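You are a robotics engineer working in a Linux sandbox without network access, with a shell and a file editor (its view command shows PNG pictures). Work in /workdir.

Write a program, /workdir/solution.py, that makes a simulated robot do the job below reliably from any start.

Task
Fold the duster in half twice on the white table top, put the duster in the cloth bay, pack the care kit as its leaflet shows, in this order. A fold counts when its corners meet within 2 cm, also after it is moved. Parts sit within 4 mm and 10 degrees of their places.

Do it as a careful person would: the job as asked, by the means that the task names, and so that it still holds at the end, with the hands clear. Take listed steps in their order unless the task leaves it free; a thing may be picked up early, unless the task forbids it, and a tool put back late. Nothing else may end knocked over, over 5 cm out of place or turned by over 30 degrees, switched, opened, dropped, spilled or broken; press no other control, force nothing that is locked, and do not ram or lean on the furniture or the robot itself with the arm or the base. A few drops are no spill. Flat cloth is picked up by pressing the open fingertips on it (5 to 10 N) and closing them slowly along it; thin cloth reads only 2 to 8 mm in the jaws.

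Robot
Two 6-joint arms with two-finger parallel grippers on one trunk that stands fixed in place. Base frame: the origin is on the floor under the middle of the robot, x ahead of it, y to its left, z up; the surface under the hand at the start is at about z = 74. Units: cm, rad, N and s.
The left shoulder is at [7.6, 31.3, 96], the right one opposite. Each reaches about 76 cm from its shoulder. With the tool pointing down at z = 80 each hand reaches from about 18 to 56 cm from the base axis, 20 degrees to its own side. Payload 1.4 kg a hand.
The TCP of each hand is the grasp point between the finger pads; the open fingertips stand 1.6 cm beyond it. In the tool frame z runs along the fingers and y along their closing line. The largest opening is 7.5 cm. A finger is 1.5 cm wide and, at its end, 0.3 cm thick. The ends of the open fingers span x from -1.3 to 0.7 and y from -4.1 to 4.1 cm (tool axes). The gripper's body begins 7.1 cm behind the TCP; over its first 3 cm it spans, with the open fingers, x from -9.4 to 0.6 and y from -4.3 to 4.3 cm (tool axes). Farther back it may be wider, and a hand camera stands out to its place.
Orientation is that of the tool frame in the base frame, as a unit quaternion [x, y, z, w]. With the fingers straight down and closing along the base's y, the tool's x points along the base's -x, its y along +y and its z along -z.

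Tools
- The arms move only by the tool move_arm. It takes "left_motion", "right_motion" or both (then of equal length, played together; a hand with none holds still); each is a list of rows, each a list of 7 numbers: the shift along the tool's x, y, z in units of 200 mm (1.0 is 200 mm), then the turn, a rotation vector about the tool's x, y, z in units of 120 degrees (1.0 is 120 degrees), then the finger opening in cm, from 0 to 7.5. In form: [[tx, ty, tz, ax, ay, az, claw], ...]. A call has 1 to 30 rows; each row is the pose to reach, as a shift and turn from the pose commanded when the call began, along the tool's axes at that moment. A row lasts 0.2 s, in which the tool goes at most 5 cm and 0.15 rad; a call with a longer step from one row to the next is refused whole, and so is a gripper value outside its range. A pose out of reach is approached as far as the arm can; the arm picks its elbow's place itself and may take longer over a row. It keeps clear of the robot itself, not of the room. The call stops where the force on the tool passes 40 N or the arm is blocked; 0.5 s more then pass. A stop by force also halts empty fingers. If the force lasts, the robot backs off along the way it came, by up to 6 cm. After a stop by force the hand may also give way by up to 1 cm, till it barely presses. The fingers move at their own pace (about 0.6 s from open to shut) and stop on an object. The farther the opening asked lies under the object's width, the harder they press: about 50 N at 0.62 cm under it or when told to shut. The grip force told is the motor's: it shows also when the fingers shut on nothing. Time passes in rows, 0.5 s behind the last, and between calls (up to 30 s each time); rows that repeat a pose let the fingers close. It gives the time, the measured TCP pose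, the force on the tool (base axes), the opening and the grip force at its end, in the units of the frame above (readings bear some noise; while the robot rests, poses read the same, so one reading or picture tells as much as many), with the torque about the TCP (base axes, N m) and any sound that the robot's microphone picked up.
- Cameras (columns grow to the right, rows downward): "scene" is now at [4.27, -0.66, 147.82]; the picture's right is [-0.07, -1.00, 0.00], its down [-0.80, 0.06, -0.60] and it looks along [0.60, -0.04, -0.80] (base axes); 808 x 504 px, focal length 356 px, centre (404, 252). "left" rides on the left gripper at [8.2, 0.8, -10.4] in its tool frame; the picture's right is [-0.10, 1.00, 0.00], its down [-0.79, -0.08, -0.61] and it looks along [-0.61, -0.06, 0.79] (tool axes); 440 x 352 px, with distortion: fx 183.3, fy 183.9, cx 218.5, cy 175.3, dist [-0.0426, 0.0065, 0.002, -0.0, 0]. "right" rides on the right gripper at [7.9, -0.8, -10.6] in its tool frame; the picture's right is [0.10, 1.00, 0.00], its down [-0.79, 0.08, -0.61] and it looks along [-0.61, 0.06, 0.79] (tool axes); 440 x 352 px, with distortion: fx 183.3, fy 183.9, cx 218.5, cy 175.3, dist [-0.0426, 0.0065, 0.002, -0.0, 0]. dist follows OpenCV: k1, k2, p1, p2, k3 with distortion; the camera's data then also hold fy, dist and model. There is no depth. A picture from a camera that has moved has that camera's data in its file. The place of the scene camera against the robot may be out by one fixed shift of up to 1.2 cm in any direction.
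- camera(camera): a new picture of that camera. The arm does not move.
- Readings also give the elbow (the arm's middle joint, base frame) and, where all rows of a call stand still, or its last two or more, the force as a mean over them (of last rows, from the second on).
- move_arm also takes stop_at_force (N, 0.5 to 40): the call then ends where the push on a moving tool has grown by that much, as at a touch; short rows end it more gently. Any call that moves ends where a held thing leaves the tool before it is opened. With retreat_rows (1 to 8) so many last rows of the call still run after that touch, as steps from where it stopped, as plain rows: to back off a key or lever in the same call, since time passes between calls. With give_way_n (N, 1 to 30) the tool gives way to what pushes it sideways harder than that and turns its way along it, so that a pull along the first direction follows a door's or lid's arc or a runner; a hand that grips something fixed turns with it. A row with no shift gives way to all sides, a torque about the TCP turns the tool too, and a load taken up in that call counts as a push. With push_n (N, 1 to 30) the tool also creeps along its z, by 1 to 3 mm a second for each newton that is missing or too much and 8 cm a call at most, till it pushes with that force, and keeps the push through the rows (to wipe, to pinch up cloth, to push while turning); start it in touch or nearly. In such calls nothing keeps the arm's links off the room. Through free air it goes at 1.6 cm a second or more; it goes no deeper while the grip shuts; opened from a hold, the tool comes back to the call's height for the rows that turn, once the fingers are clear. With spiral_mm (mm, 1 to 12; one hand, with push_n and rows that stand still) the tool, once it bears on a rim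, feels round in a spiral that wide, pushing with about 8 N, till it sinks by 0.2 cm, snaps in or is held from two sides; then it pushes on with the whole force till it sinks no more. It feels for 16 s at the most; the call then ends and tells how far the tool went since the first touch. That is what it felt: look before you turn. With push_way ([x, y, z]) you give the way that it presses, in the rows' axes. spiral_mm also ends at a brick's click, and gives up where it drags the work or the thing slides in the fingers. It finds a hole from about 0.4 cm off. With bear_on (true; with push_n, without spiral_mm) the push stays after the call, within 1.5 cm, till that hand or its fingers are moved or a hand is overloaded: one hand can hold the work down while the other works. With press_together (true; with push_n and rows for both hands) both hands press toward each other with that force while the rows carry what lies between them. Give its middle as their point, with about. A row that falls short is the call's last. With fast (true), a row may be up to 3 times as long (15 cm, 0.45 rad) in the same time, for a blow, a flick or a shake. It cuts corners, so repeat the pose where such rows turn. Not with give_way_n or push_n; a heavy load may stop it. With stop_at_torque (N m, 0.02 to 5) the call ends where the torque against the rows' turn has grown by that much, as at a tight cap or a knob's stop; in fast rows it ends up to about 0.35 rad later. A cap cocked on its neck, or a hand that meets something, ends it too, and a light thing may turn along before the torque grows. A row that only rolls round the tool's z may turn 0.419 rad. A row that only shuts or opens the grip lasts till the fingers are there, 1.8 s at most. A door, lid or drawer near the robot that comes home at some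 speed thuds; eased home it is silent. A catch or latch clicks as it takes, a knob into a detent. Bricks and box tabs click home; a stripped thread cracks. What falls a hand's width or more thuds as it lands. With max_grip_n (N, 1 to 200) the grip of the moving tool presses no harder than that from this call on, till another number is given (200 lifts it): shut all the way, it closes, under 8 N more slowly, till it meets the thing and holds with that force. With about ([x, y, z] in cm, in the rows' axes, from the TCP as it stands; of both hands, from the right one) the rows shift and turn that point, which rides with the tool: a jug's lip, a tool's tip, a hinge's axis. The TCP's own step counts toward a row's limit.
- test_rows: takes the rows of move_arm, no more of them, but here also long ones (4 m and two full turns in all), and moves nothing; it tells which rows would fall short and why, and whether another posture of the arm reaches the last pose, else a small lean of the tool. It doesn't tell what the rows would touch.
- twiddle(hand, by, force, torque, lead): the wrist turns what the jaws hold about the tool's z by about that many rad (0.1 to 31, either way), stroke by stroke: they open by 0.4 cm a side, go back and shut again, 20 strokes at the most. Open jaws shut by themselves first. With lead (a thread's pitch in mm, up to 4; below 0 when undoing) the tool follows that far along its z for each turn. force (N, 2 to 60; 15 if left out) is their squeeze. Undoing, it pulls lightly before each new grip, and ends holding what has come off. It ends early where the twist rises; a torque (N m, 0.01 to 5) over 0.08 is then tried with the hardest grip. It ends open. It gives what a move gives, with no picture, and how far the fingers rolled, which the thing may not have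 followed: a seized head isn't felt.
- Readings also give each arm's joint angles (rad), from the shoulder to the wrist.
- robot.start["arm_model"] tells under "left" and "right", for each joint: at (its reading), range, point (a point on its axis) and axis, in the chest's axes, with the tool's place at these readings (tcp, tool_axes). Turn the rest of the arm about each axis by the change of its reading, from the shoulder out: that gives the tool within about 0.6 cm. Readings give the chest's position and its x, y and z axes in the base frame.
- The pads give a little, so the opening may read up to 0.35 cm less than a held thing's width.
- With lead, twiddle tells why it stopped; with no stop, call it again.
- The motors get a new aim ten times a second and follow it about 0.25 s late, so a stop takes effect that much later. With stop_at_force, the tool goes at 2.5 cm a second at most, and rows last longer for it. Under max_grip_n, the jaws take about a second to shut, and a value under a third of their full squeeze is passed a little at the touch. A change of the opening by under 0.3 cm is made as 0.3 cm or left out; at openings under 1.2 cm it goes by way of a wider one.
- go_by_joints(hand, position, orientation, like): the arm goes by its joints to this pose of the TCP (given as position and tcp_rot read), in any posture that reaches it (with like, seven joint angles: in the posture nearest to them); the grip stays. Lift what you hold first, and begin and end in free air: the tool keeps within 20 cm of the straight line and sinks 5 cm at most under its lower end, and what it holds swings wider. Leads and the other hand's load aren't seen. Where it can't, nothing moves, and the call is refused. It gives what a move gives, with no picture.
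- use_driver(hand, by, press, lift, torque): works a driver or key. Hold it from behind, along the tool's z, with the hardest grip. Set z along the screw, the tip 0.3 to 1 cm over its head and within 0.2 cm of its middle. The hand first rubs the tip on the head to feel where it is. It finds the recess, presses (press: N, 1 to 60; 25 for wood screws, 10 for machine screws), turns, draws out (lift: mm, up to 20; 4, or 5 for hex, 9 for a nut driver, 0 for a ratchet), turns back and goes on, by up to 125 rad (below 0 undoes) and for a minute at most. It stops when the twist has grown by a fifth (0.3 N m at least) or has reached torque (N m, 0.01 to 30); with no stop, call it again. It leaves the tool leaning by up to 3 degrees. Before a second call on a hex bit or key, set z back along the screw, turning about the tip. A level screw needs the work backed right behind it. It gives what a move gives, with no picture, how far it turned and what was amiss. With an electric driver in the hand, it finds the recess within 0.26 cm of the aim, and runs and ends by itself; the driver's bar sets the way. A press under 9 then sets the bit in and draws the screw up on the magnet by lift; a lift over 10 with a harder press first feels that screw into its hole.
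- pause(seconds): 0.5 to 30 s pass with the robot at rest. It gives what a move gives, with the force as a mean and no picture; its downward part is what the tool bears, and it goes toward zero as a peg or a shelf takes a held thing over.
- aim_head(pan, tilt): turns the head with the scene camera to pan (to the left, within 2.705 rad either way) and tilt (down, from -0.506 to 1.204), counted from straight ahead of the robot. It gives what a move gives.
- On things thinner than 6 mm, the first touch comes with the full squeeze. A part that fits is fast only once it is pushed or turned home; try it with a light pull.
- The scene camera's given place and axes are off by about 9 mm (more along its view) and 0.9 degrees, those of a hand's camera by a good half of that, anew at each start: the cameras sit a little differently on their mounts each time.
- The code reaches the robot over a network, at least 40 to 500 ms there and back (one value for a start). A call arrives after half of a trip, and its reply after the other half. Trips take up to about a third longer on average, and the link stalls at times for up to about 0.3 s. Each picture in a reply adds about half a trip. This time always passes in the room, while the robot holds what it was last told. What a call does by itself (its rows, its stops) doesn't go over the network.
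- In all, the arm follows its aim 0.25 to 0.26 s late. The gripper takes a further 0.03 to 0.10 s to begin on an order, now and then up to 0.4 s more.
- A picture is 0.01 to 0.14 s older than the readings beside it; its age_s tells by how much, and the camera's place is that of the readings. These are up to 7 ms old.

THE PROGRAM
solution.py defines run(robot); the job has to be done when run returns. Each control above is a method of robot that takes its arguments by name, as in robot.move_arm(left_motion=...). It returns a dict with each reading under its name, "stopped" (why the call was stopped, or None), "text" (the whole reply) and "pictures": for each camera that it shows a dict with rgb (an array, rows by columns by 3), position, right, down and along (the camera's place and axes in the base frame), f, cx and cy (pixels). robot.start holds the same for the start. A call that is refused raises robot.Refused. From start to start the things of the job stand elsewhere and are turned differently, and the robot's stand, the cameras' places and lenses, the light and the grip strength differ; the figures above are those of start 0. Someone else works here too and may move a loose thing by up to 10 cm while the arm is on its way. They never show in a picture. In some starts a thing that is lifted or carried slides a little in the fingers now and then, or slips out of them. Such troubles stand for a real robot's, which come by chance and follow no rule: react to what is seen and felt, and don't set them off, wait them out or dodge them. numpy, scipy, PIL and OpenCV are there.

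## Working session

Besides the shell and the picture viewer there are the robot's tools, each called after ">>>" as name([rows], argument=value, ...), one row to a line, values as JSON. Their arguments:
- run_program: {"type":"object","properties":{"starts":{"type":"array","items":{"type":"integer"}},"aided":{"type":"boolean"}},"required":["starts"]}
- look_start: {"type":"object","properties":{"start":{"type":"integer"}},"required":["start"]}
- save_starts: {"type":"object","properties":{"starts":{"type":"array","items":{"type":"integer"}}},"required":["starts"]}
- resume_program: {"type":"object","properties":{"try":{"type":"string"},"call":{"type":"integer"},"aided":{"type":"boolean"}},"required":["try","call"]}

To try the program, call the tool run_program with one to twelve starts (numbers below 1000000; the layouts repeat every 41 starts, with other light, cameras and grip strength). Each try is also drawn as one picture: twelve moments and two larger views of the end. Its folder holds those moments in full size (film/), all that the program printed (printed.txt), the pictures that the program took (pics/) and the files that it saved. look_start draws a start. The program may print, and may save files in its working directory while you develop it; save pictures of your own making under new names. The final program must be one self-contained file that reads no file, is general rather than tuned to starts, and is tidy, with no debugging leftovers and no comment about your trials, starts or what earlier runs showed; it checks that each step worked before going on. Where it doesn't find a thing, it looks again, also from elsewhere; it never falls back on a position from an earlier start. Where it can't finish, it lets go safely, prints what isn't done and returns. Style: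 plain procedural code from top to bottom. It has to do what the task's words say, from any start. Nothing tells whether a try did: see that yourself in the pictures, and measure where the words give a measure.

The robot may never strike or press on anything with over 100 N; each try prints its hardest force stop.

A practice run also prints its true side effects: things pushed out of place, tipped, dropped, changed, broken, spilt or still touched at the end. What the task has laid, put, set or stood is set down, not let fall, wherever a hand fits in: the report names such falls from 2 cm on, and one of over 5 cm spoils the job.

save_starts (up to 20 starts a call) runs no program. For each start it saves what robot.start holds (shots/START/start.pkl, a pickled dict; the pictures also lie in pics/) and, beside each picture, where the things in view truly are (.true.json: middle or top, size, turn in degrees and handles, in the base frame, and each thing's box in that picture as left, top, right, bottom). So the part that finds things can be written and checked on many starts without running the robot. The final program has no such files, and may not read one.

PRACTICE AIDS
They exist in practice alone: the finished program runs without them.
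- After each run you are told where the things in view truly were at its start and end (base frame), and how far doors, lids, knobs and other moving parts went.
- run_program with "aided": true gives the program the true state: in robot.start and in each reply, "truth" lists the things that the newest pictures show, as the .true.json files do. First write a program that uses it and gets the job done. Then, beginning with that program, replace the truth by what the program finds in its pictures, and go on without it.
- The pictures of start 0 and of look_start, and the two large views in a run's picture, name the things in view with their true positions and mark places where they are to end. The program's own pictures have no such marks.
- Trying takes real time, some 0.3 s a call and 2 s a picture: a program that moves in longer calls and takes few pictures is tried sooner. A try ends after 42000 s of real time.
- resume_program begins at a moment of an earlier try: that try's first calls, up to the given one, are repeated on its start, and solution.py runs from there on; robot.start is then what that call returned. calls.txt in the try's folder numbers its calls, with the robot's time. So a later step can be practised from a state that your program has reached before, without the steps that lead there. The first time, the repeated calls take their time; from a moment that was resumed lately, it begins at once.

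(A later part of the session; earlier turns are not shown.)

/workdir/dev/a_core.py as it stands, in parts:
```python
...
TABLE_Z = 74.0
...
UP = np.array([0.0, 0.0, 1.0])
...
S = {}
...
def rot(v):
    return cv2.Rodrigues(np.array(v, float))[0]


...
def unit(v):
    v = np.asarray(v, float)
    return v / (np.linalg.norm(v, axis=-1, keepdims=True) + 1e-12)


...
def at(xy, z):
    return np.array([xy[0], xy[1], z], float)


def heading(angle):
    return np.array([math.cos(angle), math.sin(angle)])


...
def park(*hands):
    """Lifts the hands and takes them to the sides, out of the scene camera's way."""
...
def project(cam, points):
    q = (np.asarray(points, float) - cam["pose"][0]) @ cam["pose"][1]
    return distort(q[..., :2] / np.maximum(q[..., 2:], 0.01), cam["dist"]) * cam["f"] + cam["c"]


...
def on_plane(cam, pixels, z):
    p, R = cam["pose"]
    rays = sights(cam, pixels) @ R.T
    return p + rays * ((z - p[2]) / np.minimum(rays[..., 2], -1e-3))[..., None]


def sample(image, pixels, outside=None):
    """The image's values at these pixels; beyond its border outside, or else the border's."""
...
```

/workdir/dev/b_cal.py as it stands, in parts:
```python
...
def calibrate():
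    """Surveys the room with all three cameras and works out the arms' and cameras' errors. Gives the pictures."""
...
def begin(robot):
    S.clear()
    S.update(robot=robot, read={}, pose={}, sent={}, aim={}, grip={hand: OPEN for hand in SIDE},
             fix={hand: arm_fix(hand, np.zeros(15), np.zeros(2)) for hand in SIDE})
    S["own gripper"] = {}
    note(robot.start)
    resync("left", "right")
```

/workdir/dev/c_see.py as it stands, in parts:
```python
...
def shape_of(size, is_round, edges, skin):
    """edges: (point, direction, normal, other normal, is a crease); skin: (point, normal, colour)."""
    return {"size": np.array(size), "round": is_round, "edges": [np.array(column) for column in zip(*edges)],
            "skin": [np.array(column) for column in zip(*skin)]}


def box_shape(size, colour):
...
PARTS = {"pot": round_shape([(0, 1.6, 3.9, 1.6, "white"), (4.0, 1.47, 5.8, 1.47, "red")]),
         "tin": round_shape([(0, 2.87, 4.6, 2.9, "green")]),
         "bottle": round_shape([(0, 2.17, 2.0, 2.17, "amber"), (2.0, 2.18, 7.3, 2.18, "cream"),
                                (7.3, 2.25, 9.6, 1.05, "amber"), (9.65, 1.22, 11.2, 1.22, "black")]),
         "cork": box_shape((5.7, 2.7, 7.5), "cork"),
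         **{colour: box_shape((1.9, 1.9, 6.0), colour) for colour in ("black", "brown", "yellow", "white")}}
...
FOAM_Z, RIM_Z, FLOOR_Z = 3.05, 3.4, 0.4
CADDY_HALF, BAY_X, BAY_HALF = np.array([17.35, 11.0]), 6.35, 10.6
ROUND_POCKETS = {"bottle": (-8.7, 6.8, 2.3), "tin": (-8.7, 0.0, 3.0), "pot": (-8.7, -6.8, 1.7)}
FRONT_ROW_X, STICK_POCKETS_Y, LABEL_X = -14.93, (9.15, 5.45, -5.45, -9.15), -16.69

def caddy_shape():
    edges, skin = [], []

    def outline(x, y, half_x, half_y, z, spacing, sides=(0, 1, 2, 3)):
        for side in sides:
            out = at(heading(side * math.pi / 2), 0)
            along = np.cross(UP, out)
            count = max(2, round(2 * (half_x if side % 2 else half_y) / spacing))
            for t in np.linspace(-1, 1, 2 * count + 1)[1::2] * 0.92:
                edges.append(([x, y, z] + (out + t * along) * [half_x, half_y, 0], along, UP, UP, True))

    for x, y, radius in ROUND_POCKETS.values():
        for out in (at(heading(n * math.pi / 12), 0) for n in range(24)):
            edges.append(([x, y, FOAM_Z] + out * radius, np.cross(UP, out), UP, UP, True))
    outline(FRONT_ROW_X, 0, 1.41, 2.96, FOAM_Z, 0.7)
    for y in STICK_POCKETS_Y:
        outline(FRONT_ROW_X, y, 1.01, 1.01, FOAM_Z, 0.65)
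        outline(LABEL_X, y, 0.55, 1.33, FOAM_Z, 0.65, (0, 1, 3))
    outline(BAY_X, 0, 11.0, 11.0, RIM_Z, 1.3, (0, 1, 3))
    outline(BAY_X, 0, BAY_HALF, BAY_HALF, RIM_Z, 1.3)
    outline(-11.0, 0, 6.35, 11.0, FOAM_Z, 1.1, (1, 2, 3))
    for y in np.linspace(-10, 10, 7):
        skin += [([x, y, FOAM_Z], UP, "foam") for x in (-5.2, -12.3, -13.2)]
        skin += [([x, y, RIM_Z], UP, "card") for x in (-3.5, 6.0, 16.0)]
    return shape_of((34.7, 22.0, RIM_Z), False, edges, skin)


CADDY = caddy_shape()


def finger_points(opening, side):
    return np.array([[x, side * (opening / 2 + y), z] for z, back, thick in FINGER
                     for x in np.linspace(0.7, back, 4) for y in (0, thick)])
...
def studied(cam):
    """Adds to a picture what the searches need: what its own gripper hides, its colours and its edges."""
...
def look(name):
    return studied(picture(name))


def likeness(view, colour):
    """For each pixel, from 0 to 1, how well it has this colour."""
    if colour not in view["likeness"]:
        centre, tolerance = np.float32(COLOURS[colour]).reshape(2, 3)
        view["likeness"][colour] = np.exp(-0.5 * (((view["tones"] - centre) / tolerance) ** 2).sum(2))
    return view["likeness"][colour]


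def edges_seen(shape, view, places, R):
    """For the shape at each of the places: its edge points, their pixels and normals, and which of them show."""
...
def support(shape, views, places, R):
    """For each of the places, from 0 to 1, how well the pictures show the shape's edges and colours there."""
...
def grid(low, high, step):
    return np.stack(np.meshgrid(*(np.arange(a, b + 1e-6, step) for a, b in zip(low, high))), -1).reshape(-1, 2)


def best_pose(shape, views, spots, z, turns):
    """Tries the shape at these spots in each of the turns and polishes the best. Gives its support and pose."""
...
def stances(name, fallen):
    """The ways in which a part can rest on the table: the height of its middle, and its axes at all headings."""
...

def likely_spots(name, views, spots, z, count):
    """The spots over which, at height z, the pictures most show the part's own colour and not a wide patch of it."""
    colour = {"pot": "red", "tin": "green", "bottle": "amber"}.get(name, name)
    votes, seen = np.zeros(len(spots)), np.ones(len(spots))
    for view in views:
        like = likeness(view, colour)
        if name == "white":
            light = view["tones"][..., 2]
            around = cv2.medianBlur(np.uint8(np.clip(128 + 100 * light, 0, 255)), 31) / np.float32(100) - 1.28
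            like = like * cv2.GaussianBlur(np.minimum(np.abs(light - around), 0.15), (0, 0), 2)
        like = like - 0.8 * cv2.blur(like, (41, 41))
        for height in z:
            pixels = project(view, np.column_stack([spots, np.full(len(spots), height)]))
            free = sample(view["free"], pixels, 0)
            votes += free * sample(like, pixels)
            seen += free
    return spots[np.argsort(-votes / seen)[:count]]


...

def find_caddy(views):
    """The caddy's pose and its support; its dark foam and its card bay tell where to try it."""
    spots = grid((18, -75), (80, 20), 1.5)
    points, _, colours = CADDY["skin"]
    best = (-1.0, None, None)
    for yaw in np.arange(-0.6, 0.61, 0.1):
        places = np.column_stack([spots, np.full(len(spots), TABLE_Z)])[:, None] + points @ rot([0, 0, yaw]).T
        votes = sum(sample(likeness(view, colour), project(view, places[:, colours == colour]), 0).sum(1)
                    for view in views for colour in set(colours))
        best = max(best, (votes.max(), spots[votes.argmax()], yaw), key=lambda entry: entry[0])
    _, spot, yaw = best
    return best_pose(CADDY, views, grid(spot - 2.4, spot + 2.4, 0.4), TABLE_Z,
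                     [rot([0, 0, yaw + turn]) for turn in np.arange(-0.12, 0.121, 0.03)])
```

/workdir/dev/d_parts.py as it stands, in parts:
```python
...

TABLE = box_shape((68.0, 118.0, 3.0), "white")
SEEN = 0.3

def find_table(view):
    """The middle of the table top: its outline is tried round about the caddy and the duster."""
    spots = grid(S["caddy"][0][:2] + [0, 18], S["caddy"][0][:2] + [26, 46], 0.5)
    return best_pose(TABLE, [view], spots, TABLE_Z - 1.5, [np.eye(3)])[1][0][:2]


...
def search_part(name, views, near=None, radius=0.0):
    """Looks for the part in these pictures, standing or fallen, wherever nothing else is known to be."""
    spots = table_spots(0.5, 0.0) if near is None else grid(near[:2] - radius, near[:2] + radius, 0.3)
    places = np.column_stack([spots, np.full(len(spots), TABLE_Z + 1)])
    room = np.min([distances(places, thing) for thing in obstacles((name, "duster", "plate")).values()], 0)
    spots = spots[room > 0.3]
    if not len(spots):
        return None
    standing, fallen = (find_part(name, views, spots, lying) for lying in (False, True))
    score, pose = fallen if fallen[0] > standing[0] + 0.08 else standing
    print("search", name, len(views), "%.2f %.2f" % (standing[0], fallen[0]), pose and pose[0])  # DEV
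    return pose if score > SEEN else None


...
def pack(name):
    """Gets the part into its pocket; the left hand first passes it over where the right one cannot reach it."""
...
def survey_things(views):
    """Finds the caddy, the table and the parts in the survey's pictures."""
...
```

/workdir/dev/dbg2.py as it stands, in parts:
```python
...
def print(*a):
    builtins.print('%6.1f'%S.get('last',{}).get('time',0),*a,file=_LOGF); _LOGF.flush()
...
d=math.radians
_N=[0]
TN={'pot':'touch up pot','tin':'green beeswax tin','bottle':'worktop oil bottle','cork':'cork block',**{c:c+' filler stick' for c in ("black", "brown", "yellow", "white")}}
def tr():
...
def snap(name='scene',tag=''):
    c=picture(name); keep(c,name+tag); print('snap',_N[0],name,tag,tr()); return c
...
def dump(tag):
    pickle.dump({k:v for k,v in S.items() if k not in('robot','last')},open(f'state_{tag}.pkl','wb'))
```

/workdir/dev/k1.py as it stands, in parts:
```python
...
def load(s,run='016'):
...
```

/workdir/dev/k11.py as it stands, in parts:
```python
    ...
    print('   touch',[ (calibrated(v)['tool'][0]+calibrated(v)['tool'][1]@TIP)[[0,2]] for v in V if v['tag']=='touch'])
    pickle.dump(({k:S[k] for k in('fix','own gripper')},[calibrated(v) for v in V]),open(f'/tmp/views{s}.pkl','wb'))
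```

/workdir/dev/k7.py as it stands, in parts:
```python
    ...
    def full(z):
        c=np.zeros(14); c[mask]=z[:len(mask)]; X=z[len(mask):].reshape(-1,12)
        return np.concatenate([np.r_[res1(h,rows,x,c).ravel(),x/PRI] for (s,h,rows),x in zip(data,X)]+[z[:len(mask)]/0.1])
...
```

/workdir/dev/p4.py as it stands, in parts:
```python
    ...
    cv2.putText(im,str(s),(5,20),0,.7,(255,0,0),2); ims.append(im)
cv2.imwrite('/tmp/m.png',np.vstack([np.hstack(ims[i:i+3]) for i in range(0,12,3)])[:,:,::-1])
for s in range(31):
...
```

View /workdir/start0/pics/000_scene.png

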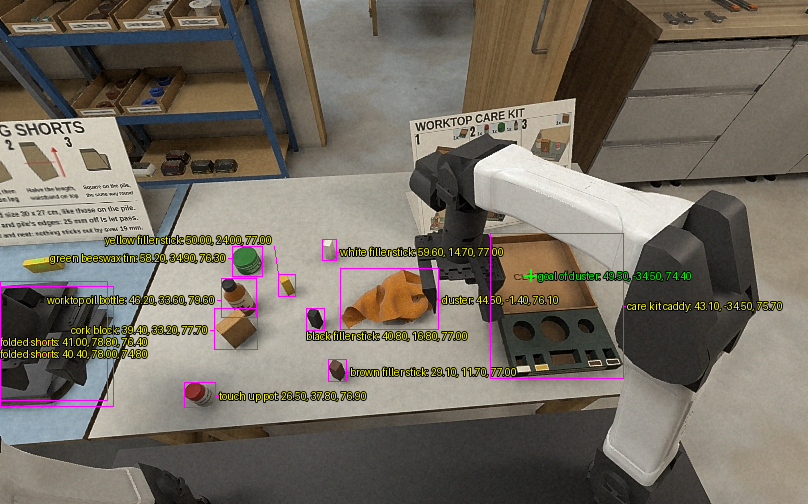

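```bash
cd /workdir/dev; ls /tmp/views*.pkl || python k11.py; cat > p6.py <<'E'
for f in('a_core','b_cal','c_see','d_parts'): exec(open(f+'.py').read())
import pickle,time
np.set_printoptions(suppress=True,precision=2,linewidth=200)
ims=[]
for s in (7,20):
    F,V=pickle.load(open(f'/tmp/views{s}.pkl','rb')); S.update(F)
    W=[studied(v) for v in V if v['tag']=='survey' and v['name']!='right']
    t=V[0]['truth']['worktop oil bottle']; c=np.array(t['centre']); print(s,t)
    row=[]
    sc,pose=best_pose(PARTS['bottle'],W,grid(c[:2]-1.5,c[:2]+1.5,.3),79.6,[np.eye(3)]); print(sc,pose[0])
    for v in W:
        sh=PARTS['bottle']; print(v['name'],support(sh,[v],pose[0][None],pose[1]),end=' ')
        pts,nr,col=sh['skin']; P=pose[0]+pts; px=project(v,P); ok=((unit(v['pose'][0]-P)*nr).sum(1)>.2)&(sample(v['free'],px,0)>0)
        print({k:np.median(sample(v['tones'],px[ok&(col==k)]),0) for k in set(col) if (ok&(col==k)).any()})
        u=project(v,pose[0]); im=cv2.getRectSubPix(v['rgb'],(96,96),(float(u[0]),float(u[1])))[:,:,::-1]; im=cv2.resize(im,None,fx=2,fy=2)
        _,px,_,ok=edges_seen(sh,v,pose[0][None],pose[1])
        for q in (px[ok]-u+47.5+.5)*2-.5: cv2.circle(im,(int(round(q[0])),int(round(q[1]))),0,(255,255,0),-1)
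        row.append(im)
    ims.append(np.hstack(row))
cv2.imwrite('/tmp/m.png',np.vstack(ims))
E
python p6.py
```

```text
/tmp/views12.pkl
/tmp/views18.pkl
/tmp/views20.pkl
/tmp/views22.pkl
/tmp/views3.pkl
/tmp/views7.pkl
7 {'name': 'worktop oil bottle', 'centre': [22.2, 23.3, 79.6], 'size': [4.4, 4.4, 11.2], 'yaw': 63.0, 'tilt': 0, 'foot_top_z': [74.0, 85.2]}
0.5410383963239374 [22.1  23.45 79.6 ]
scene [0.43] {np.str_('black'): array([-0.  , -0.04, -0.87], dtype=float32), np.str_('amber'): array([ 0.37,  0.3 , -1.03], dtype=float32), np.str_('cream'): array([ 0.05,  0.15, -0.59], dtype=float32)}
left [0.73] {np.str_('black'): array([ 0.01, -0.03, -1.18], dtype=float32), np.str_('amber'): array([ 0.45,  0.58, -1.01], dtype=float32), np.str_('cream'): array([ 0.06,  0.13, -0.51], dtype=float32)}
left [0.3] {np.str_('amber'): array([ 0.36,  0.37, -0.87], dtype=float32), np.str_('cream'): array([ 0.02,  0.1 , -0.13], dtype=float32)}
left [0.] {}
left [0.34] {np.str_('black'): array([-0.01, -0.06, -0.71], dtype=float32), np.str_('amber'): array([ 0.33,  0.29, -0.87], dtype=float32)}
left [0.45] {np.str_('black'): array([-0.02, -0.05, -1.05], dtype=float32), np.str_('amber'): array([ 0.33,  0.29, -1.02], dtype=float32)}
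left [0.] {}
left [0.] {}
left [0.] {}
20 {'name': 'worktop oil bottle', 'centre': [39.0, 12.4, 79.6], 'size': [4.4, 4.4, 11.2], 'yaw': -104.0, 'tilt': 0, 'foot_top_z': [74.0, 85.2]}
0.7023823777559632 [38.95 12.31 79.6 ]
scene [0.56] {np.str_('black'): array([-0.01, -0.05, -0.98], dtype=float32), np.str_('amber'): array([ 0.43,  0.52, -1.11], dtype=float32), np.str_('cream'): array([ 0.04,  0.11, -0.32], dtype=float32)}
left [0.7] {np.str_('black'): array([ 0.02, -0.02, -1.28], dtype=float32), np.str_('amber'): array([ 0.42,  0.56, -1.03], dtype=float32), np.str_('cream'): array([ 0.08,  0.17, -0.63], dtype=float32)}
left [0.72] {np.str_('black'): array([ 0.02, -0.  , -1.2 ], dtype=float32), np.str_('amber'): array([ 0.45,  0.64, -1.16], dtype=float32), np.str_('cream'): array([ 0.04,  0.11, -0.57], dtype=float32)}
left [0.] {}
left [0.62] {np.str_('black'): array([-0.  , -0.04, -1.37], dtype=float32), np.str_('amber'): array([ 0.4 ,  0.41, -1.17], dtype=float32), np.str_('cream'): array([ 0.06,  0.15, -0.75], dtype=float32)}
left [0.53] {np.str_('black'): array([ 0.04,  0.  , -1.19], dtype=float32), np.str_('amber'): array([ 0.4 ,  0.46, -0.96], dtype=float32), np.str_('cream'): array([ 0.03,  0.11, -0.26], dtype=float32)}
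left [0.58] {np.str_('black'): array([-0.02, -0.04, -1.16], dtype=float32), np.str_('amber'): array([ 0.3 ,  0.26, -0.66], dtype=float32)}
left [0.65] {np.str_('black'): array([-0.  , -0.04, -1.12], dtype=float32), np.str_('amber'): array([ 0.41,  0.41, -0.86], dtype=float32), np.str_('cream'): array([ 0.06,  0.12, -0.45], dtype=float32)}
left [0.41] {np.str_('amber'): array([ 0.35,  0.32, -1.03], dtype=float32), np.str_('cream'): array([ 0.06,  0.15, -0.52], dtype=float32)}
```

View /tmp/m.png

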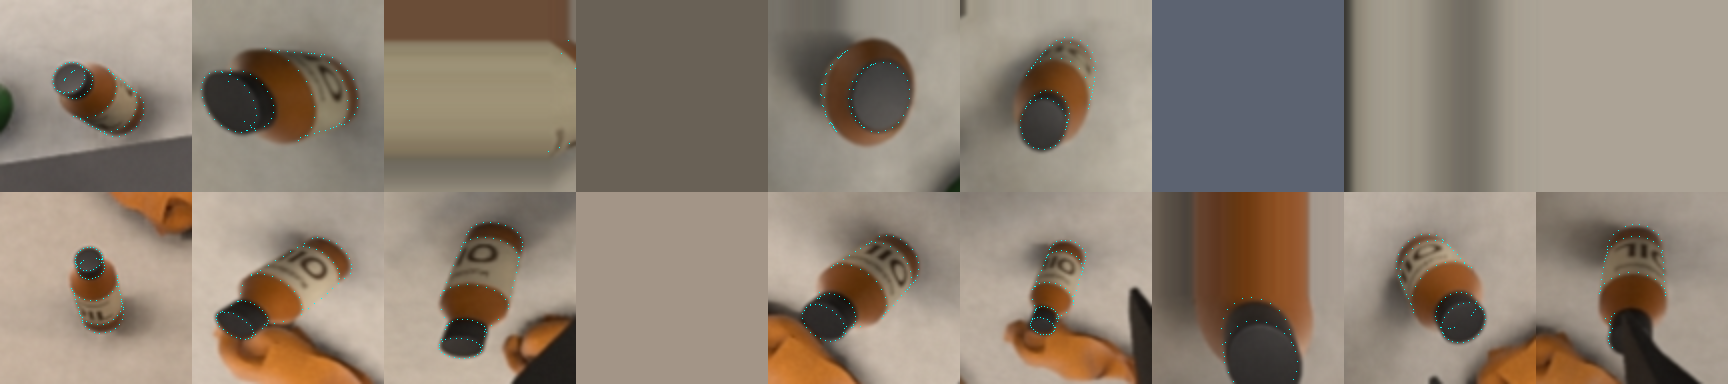

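```bash
cd /workdir/dev; python - <<'E'
s=open('c_see.py').read()
old=s[s.index('def caddy_shape():'):s.index('CADDY = caddy_shape()')]
new='''def level_edges(x, y, half_x, half_y, z, spacing, sides=(0, 1, 2, 3)):
    """Edge points round a level rectangle; its sides are counted from the far one to the left."""
    edges = []
    for side in sides:
        out = at(heading(side * math.pi / 2), 0)
        along = np.cross(UP, out)
        count = max(2, round(2 * (half_x if side % 2 else half_y) / spacing))
        edges += [([x, y, z] + (out + t * along) * [half_x, half_y, 0], along, UP, UP, True)
                  for t in np.linspace(-1, 1, 2 * count + 1)[1::2] * 0.92]
    return edges


def caddy_shape():
    edges, skin = level_edges(FRONT_ROW_X, 0, 1.41, 2.96, FOAM_Z, 0.7), []
    for x, y, radius in ROUND_POCKETS.values():
        for out in (at(heading(n * math.pi / 12), 0) for n in range(24)):
            edges.append(([x, y, FOAM_Z] + out * radius, np.cross(UP, out), UP, UP, True))
    for y in STICK_POCKETS_Y:
        edges += level_edges(FRONT_ROW_X, y, 1.01, 1.01, FOAM_Z, 0.65)
        edges += level_edges(LABEL_X, y, 0.55, 1.33, FOAM_Z, 0.65, (0, 1, 3))
    edges += level_edges(BAY_X, 0, 11.0, 11.0, RIM_Z, 1.3, (0, 1, 3))
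    edges += level_edges(BAY_X, 0, BAY_HALF, BAY_HALF, RIM_Z, 1.3)
    edges += level_edges(-11.0, 0, 6.35, 11.0, FOAM_Z, 1.1, (1, 2, 3))
    for y in np.linspace(-10, 10, 7):
        skin += [([x, y, FOAM_Z], UP, "foam") for x in (-5.2, -12.3, -13.2)]
        skin += [([x, y, RIM_Z], UP, "card") for x in (-3.5, 6.0, 16.0)]
    return shape_of((34.7, 22.0, RIM_Z), False, edges, skin)


'''
s=s.replace(old,new)
s=s.replace('CADDY = caddy_shape()\n','''CADDY = caddy_shape()
TABLE_HALF = np.array([34.0, 59.0])
TABLE = shape_of((*2 * TABLE_HALF, 0), False, level_edges(0, 0, *TABLE_HALF, 0, 2.0, (0, 1, 3)),
                 [([x, y, 0], UP, "white") for x in (-15, 10, 31) for y in (-56, 25, 56)])
''')
old=s[s.index('def likely_spots('):s.index('def find_caddy(')]
new='''def colour_votes(colour, views, spots, heights):
    """How much the pictures show this colour, and not a wide patch of it, at these heights over each spot."""
    votes, seen = np.zeros(len(spots)), np.ones(len(spots))
    for view in views:
        like = likeness(view, colour)
        if colour == "white":
            light = view["tones"][..., 2]
            around = cv2.medianBlur(np.uint8(np.clip(128 + 100 * light, 0, 255)), 31) / np.float32(100) - 1.28
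            like = like * cv2.GaussianBlur(np.minimum(np.abs(light - around), 0.15), (0, 0), 2)
        like = like - 0.8 * cv2.blur(like, (41, 41))
        for height in heights:
            pixels = project(view, np.column_stack([spots, np.full(len(spots), TABLE_Z + height)]))
            free = sample(view["free"], pixels, 0)
            votes += free * sample(like, pixels)
            seen += free
    return votes / seen


def find_part(name, views, spots, fallen=False):
    """The best pose of the part at one of the spots, with its support."""
    best, colour = (0.0, None), {"pot": "red", "tin": "green", "bottle": "amber"}.get(name, name)
    for half, turns in stances(name, fallen):
        heights = {"pot": [4.6, 5.6], "bottle": [6.3, 7.3]}.get(name, [0.4 * half, half, 1.9 * half])
        votes = colour_votes(colour, views, spots, [half] if fallen else heights)
        if name == "bottle" and not fallen:
            votes = np.minimum(votes, colour_votes("black", views, spots, [10.2, 11.2])) + 0.1 * votes
        tried = spots[np.argsort(-votes)[:(400 if name in ("white", "bottle") else 120) * (2 if fallen else 1)]]
        best = max(best, best_pose(PARTS[name], views, tried, TABLE_Z + half, turns), key=lambda pair: pair[0])
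    return best


'''
s=s.replace(old,new)
open('c_see.py','w').write(s)
s=open('d_parts.py').read()
s=s.replace('TABLE = box_shape((68.0, 118.0, 3.0), "white")\n','')
s=s.replace('return best_pose(TABLE, [view], spots, TABLE_Z - 1.5, [np.eye(3)])[1][0][:2]','return best_pose(TABLE, [view], spots, TABLE_Z, [np.eye(3)])[1][0][:2]')
s=s.replace('''    standing, fallen = (find_part(name, views, spots, lying) for lying in (False, True))
''','''    standing = find_part(name, views, spots)
    fallen = find_part(name, views, spots, fallen=True) if standing[0] < 0.45 else standing
''')
open('d_parts.py','w').write(s)
E
cat > p5.py <<'E'
for f in('a_core','b_cal','c_see','d_parts'): exec(open(f+'.py').read())
import pickle,time
np.set_printoptions(suppress=True,precision=2,linewidth=200)
accepted=lambda *a:True
TN={'pot':'touch up pot','tin':'green beeswax tin','bottle':'worktop oil bottle','cork':'cork block',**{c:c+' filler stick' for c in ("black", "brown", "yellow", "white")}}
import builtins
for s in (3,7,12,18,20,22):
    F,V=pickle.load(open(f'/tmp/views{s}.pkl','rb')); S.update(F); t0=time.time()
    L=[]; print=lambda *a:L.append(a)
    survey_things([v for v in V if v['tag']=='survey']); print=builtins.print
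    T=V[0]['truth']; print(s,T['white table top']['top'],S['table'],round(time.time()-t0,1),[(a[1],a[3]) for a in L if a[0]=='search'])
    print('   ',[ (S['parts'][n][0]-T[TN[n]]['centre'])[:2] for n in PARTS if TN[n] in T])
E
python p5.py
```

```text
3 [51.0, -12.0, 74.0] [52.77 -9.7 ] 4.3 [('pot', '0.79 0.79'), ('tin', '0.73 0.73'), ('bottle', '0.70 0.70'), ('cork', '0.83 0.83'), ('black', '0.70 0.70'), ('brown', '0.69 0.69'), ('yellow', '0.65 0.65'), ('white', '0.52 0.52')]
    [array([0.39, 0.36]), array([0.69, 0.48]), array([0.6 , 0.47]), array([0.48, 0.39]), array([0.7 , 0.53]), array([0.84, 0.5 ]), array([0.33, 0.34]), array([0.42, 0.39])]
7 [46.0, -7.0, 74.0] [47.46 -4.88] 4.1 [('pot', '0.74 0.74'), ('tin', '0.75 0.75'), ('bottle', '0.54 0.54'), ('cork', '0.74 0.74'), ('black', '0.80 0.80'), ('brown', '0.77 0.77'), ('yellow', '0.73 0.73'), ('white', '0.49 0.49')]
    [array([-0.1 ,  0.12]), array([-0.17,  0.21]), array([-0.11,  0.12]), array([0.06, 0.23]), array([-0.  ,  0.09]), array([-0.04,  0.19]), array([-0.13,  0.13]), array([-0.12,  0.24])]
12 [51.0, -17.0, 74.0] [ 52.86 -15.25] 4.1 [('pot', '0.54 0.54'), ('tin', '0.72 0.72'), ('bottle', '0.62 0.62'), ('cork', '0.70 0.70'), ('black', '0.57 0.57'), ('brown', '0.60 0.60'), ('yellow', '0.47 0.47'), ('white', '0.59 0.59')]
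    [array([1.06, 0.05]), array([0.9, 0.2]), array([ 1.  , -0.01]), array([0.95, 0.24]), array([ 1.02, -0.03]), array([1.07, 0.04]), array([ 1.01, -0.02]), array([0.9 , 0.03])]
18 [66.0, -2.0, 74.0] [67.48 -0.36] 4.1 [('pot', '0.79 0.79'), ('tin', '0.87 0.87'), ('bottle', '0.70 0.70'), ('cork', '0.81 0.81'), ('black', '0.85 0.85'), ('brown', '0.73 0.73'), ('yellow', '0.74 0.74'), ('white', '0.66 0.66')]
    [array([ 0.28, -0.21]), array([ 0.3 , -0.13]), array([ 0.4 , -0.13]), array([ 0.25, -0.26]), array([ 0.26, -0.18]), array([ 0.22, -0.25]), array([ 0.41, -0.14]), array([ 0.24, -0.19])]
20 [61.0, 3.0, 74.0] [61.91  4.01] 4.1 [('pot', '0.82 0.82'), ('tin', '0.63 0.63'), ('bottle', '0.70 0.70'), ('cork', '0.81 0.81'), ('black', '0.83 0.83'), ('brown', '0.81 0.81'), ('yellow', '0.64 0.64'), ('white', '0.60 0.60')]
    [array([0.07, 0.06]), array([-0.16, -0.12]), array([-0.05, -0.09]), array([-0.12, -0.13]), array([-0.09, -0.08]), array([ 0.19, -0.03]), array([ 0.03, -0.06]), array([-0.14, -0.12])]
22 [56.0, -7.0, 74.0] [57.46 -5.95] 4.1 [('pot', '0.73 0.73'), ('tin', '0.85 0.85'), ('bottle', '0.69 0.69'), ('cork', '0.83 0.83'), ('black', '0.79 0.79'), ('brown', '0.66 0.66'), ('yellow', '0.77 0.77'), ('white', '0.49 0.49')]
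    [array([0.33, 0.04]), array([0.3 , 0.09]), array([0.31, 0.12]), array([0.38, 0.11]), array([0.52, 0.08]), array([0.43, 0.12]), array([0.3, 0. ]), array([0.46, 0.1 ])]
```

```bash
cd /workdir/dev; sed -i 's/TABLE_HALF = np.array(\[34.0, 59.0\])/TABLE_HALF = np.array([35.0, 60.2])/' c_see.py; python p5.py | grep -v array | cut -c1-50
cat > e9.py <<'E'

def cloth_mask(view):
    a, b, light = np.moveaxis(cv2.GaussianBlur(view["tones"], (0, 0), 0.7), -1, 0)
    return np.uint8((a > 0.27) & (a < 0.7) & (b > 0.55)) * view["free"]

def run(robot):
    begin(robot)
    views = calibrate()
    print('calibrated')
    survey_things(views)
    v = look('scene')
    c = max(cv2.findContours(cloth_mask(v), cv2.RETR_EXTERNAL, cv2.CHAIN_APPROX_NONE)[0], key=cv2.contourArea)
    P = on_plane(v, c[:, 0], 75)[:, :2]
    (x, y), (w, h), a = cv2.minAreaRect(P.astype(np.float32))
    S['duster'] = ((np.array([x, y, 75.5]), rot([0, 0, d(a)])), np.array([w / 2, h / 2, 2.0]), False)
    print(S['duster'])
    dump('survey')
    try:
        for name in PARTS:
            pack(name)
            print('packed', name)
    except Failed as e:
        print('FAILED', e)
    park('left', 'right')
    snap()
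E
cat a_core.py b_cal.py c_see.py d_parts.py dbg2.py e9.py > ../solution.py
```

```text
3 [51.0, -12.0, 74.0] [ 51.79 -11.72] 4.1 [('pot',
7 [46.0, -7.0, 74.0] [46.52 -6.9 ] 4.0 [('pot', '0
12 [51.0, -17.0, 74.0] [ 51.9  -16.46] 4.0 [('pot'
18 [66.0, -2.0, 74.0] [66.42 -2.42] 4.1 [('pot', '
20 [61.0, 3.0, 74.0] [60.93  3.07] 4.1 [('pot', '0
22 [56.0, -7.0, 74.0] [56.41 -6.76] 4.0 [('pot', '
```

>>> run_program(starts=[0,22], aided=true)

```text
start 0: the program ran to its end; ended at 529 s after 310 calls; force stops 0; side effects: none; picture: runs/019_start0/film.png
truly, at the start (base frame, cm): duster middle [44.5, -1.4, 76.1], its own corners [[39.5, -3.5, 74.1], [48.4, -9.6, 74.1], [40.3, -5.3, 78.1], [39.2, 10.0, 74.1]], 23% lying open; white table top top [56.0, -2.0, 74.0], turned -90.0 degrees; cloth bay top [49.5, -34.5, 74.4], turned -90.0 degrees; worktop oil bottle middle [46.2, 33.6, 79.6], turned 90.0 degrees; green beeswax tin middle [58.2, 34.9, 76.3], turned -35.0 degrees; touch up pot middle [26.5, 37.8, 76.9], turned 155.0 degrees; cork block middle [39.4, 33.2, 77.7], turned 136.0 degrees; brown filler stick middle [29.1, 11.7, 77.0], turned -33.0 degrees; white filler stick middle [59.6, 14.7, 77.0], turned 73.0 degrees; black filler stick middle [40.8, 16.8, 77.0], turned -26.0 degrees; yellow filler stick middle [50.0, 24.0, 77.0], turned 122.0 degrees; care kit caddy middle [43.1, -34.5, 75.7], turned -90.0 degrees; folded shorts middle [41.0, 78.8, 76.4], turned -89.0 degrees; folded shorts middle [40.4, 78.0, 74.8], turned -91.0 degrees
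truly, at the end (base frame, cm): duster middle [44.5, -1.4, 76.1], its own corners [[39.5, -3.5, 74.1], [48.4, -9.6, 74.1], [40.3, -5.3, 78.1], [39.2, 10.0, 74.1]], 23% lying open; white table top top [56.0, -2.0, 74.0], turned -90.0 degrees; cloth bay top [49.5, -34.5, 74.4], turned -90.0 degrees; worktop oil bottle middle [34.5, -27.7, 80.0], turned -60.0 degrees; green beeswax tin middle [34.6, -34.5, 76.7], turned -110.0 degrees; touch up pot middle [34.6, -41.3, 77.3], turned 20.0 degrees; cork block middle [29.9, -34.5, 79.1], turned -91.0 degrees; brown filler stick middle [29.1, 11.7, 77.0], turned -33.0 degrees; white filler stick middle [59.6, 14.7, 77.0], turned 73.0 degrees; black filler stick middle [28.3, -43.7, 77.4], turned -91.0 degrees; yellow filler stick middle [50.0, 24.0, 77.0], turned 122.0 degrees; care kit caddy middle [43.2, -34.5, 75.7], turned -90.0 degrees; folded shorts middle [41.0, 78.8, 76.4], turned -89.0 degrees; folded shorts middle [40.4, 78.0, 74.8], turned -91.0 degrees

start 22: the program ran to its end; ended at 742 s after 450 calls; force stops 0; side effects: none; picture: runs/019_start22/film.png
truly, at the start (base frame, cm): duster middle [48.8, -9.8, 76.4], its own corners [[44.4, -7.8, 74.9], [46.9, -21.5, 75.1], [45.6, -10.7, 80.6], [50.1, 3.1, 76.5]], 22% lying open; white table top top [56.0, -7.0, 74.0], turned -90.0 degrees; cloth bay top [49.5, -39.5, 74.4], turned -90.0 degrees; worktop oil bottle middle [30.3, 25.2, 79.6], turned 85.0 degrees; green beeswax tin middle [41.5, 39.2, 76.3], turned 171.0 degrees; touch up pot middle [37.7, 5.1, 76.9], turned -25.0 degrees; cork block middle [55.1, 32.4, 77.7], turned 25.0 degrees; brown filler stick middle [34.9, 37.5, 77.0], turned -121.0 degrees; white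 filler stick middle [62.1, 17.8, 77.0], turned -123.0 degrees; black filler stick middle [48.6, 20.5, 77.0], turned -83.0 degrees; yellow filler stick middle [29.5, 10.2, 77.0], turned -44.0 degrees; care kit caddy middle [43.1, -39.5, 75.7], turned -90.0 degrees; folded shorts middle [41.0, 73.8, 76.4], turned -89.0 degrees; folded shorts middle [40.4, 72.9, 74.8], turned -91.0 degrees
truly, at the end (base frame, cm): duster middle [48.8, -9.8, 76.4], its own corners [[44.4, -7.8, 74.9], [46.9, -21.5, 75.1], [45.6, -10.7, 80.6], [50.1, 3.1, 76.5]], 22% lying open; white table top top [56.0, -7.0, 74.0], turned -90.0 degrees; cloth bay top [49.6, -39.5, 74.4], turned -90.0 degrees; worktop oil bottle middle [34.6, -32.7, 80.0], turned -35.0 degrees; green beeswax tin middle [34.5, -39.6, 76.7], turned 35.0 degrees; touch up pot middle [34.7, -46.3, 77.3], turned -100.0 degrees; cork block middle [28.3, -40.0, 78.8], turned 90.0 degrees; brown filler stick middle [26.7, -46.7, 80.1], turned 15.0 degrees; white filler stick middle [30.4, -30.2, 77.9], turned 166.0 degrees; black filler stick middle [28.3, -48.6, 77.4], turned -180.0 degrees; yellow filler stick middle [28.3, -34.0, 77.4], turned 179.0 degrees; care kit caddy middle [43.2, -39.5, 75.7], turned -90.0 degrees; folded shorts middle [41.0, 73.8, 76.4], turned -89.0 degrees; folded shorts middle [40.4, 72.9, 74.8], turned -91.0 degrees
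```

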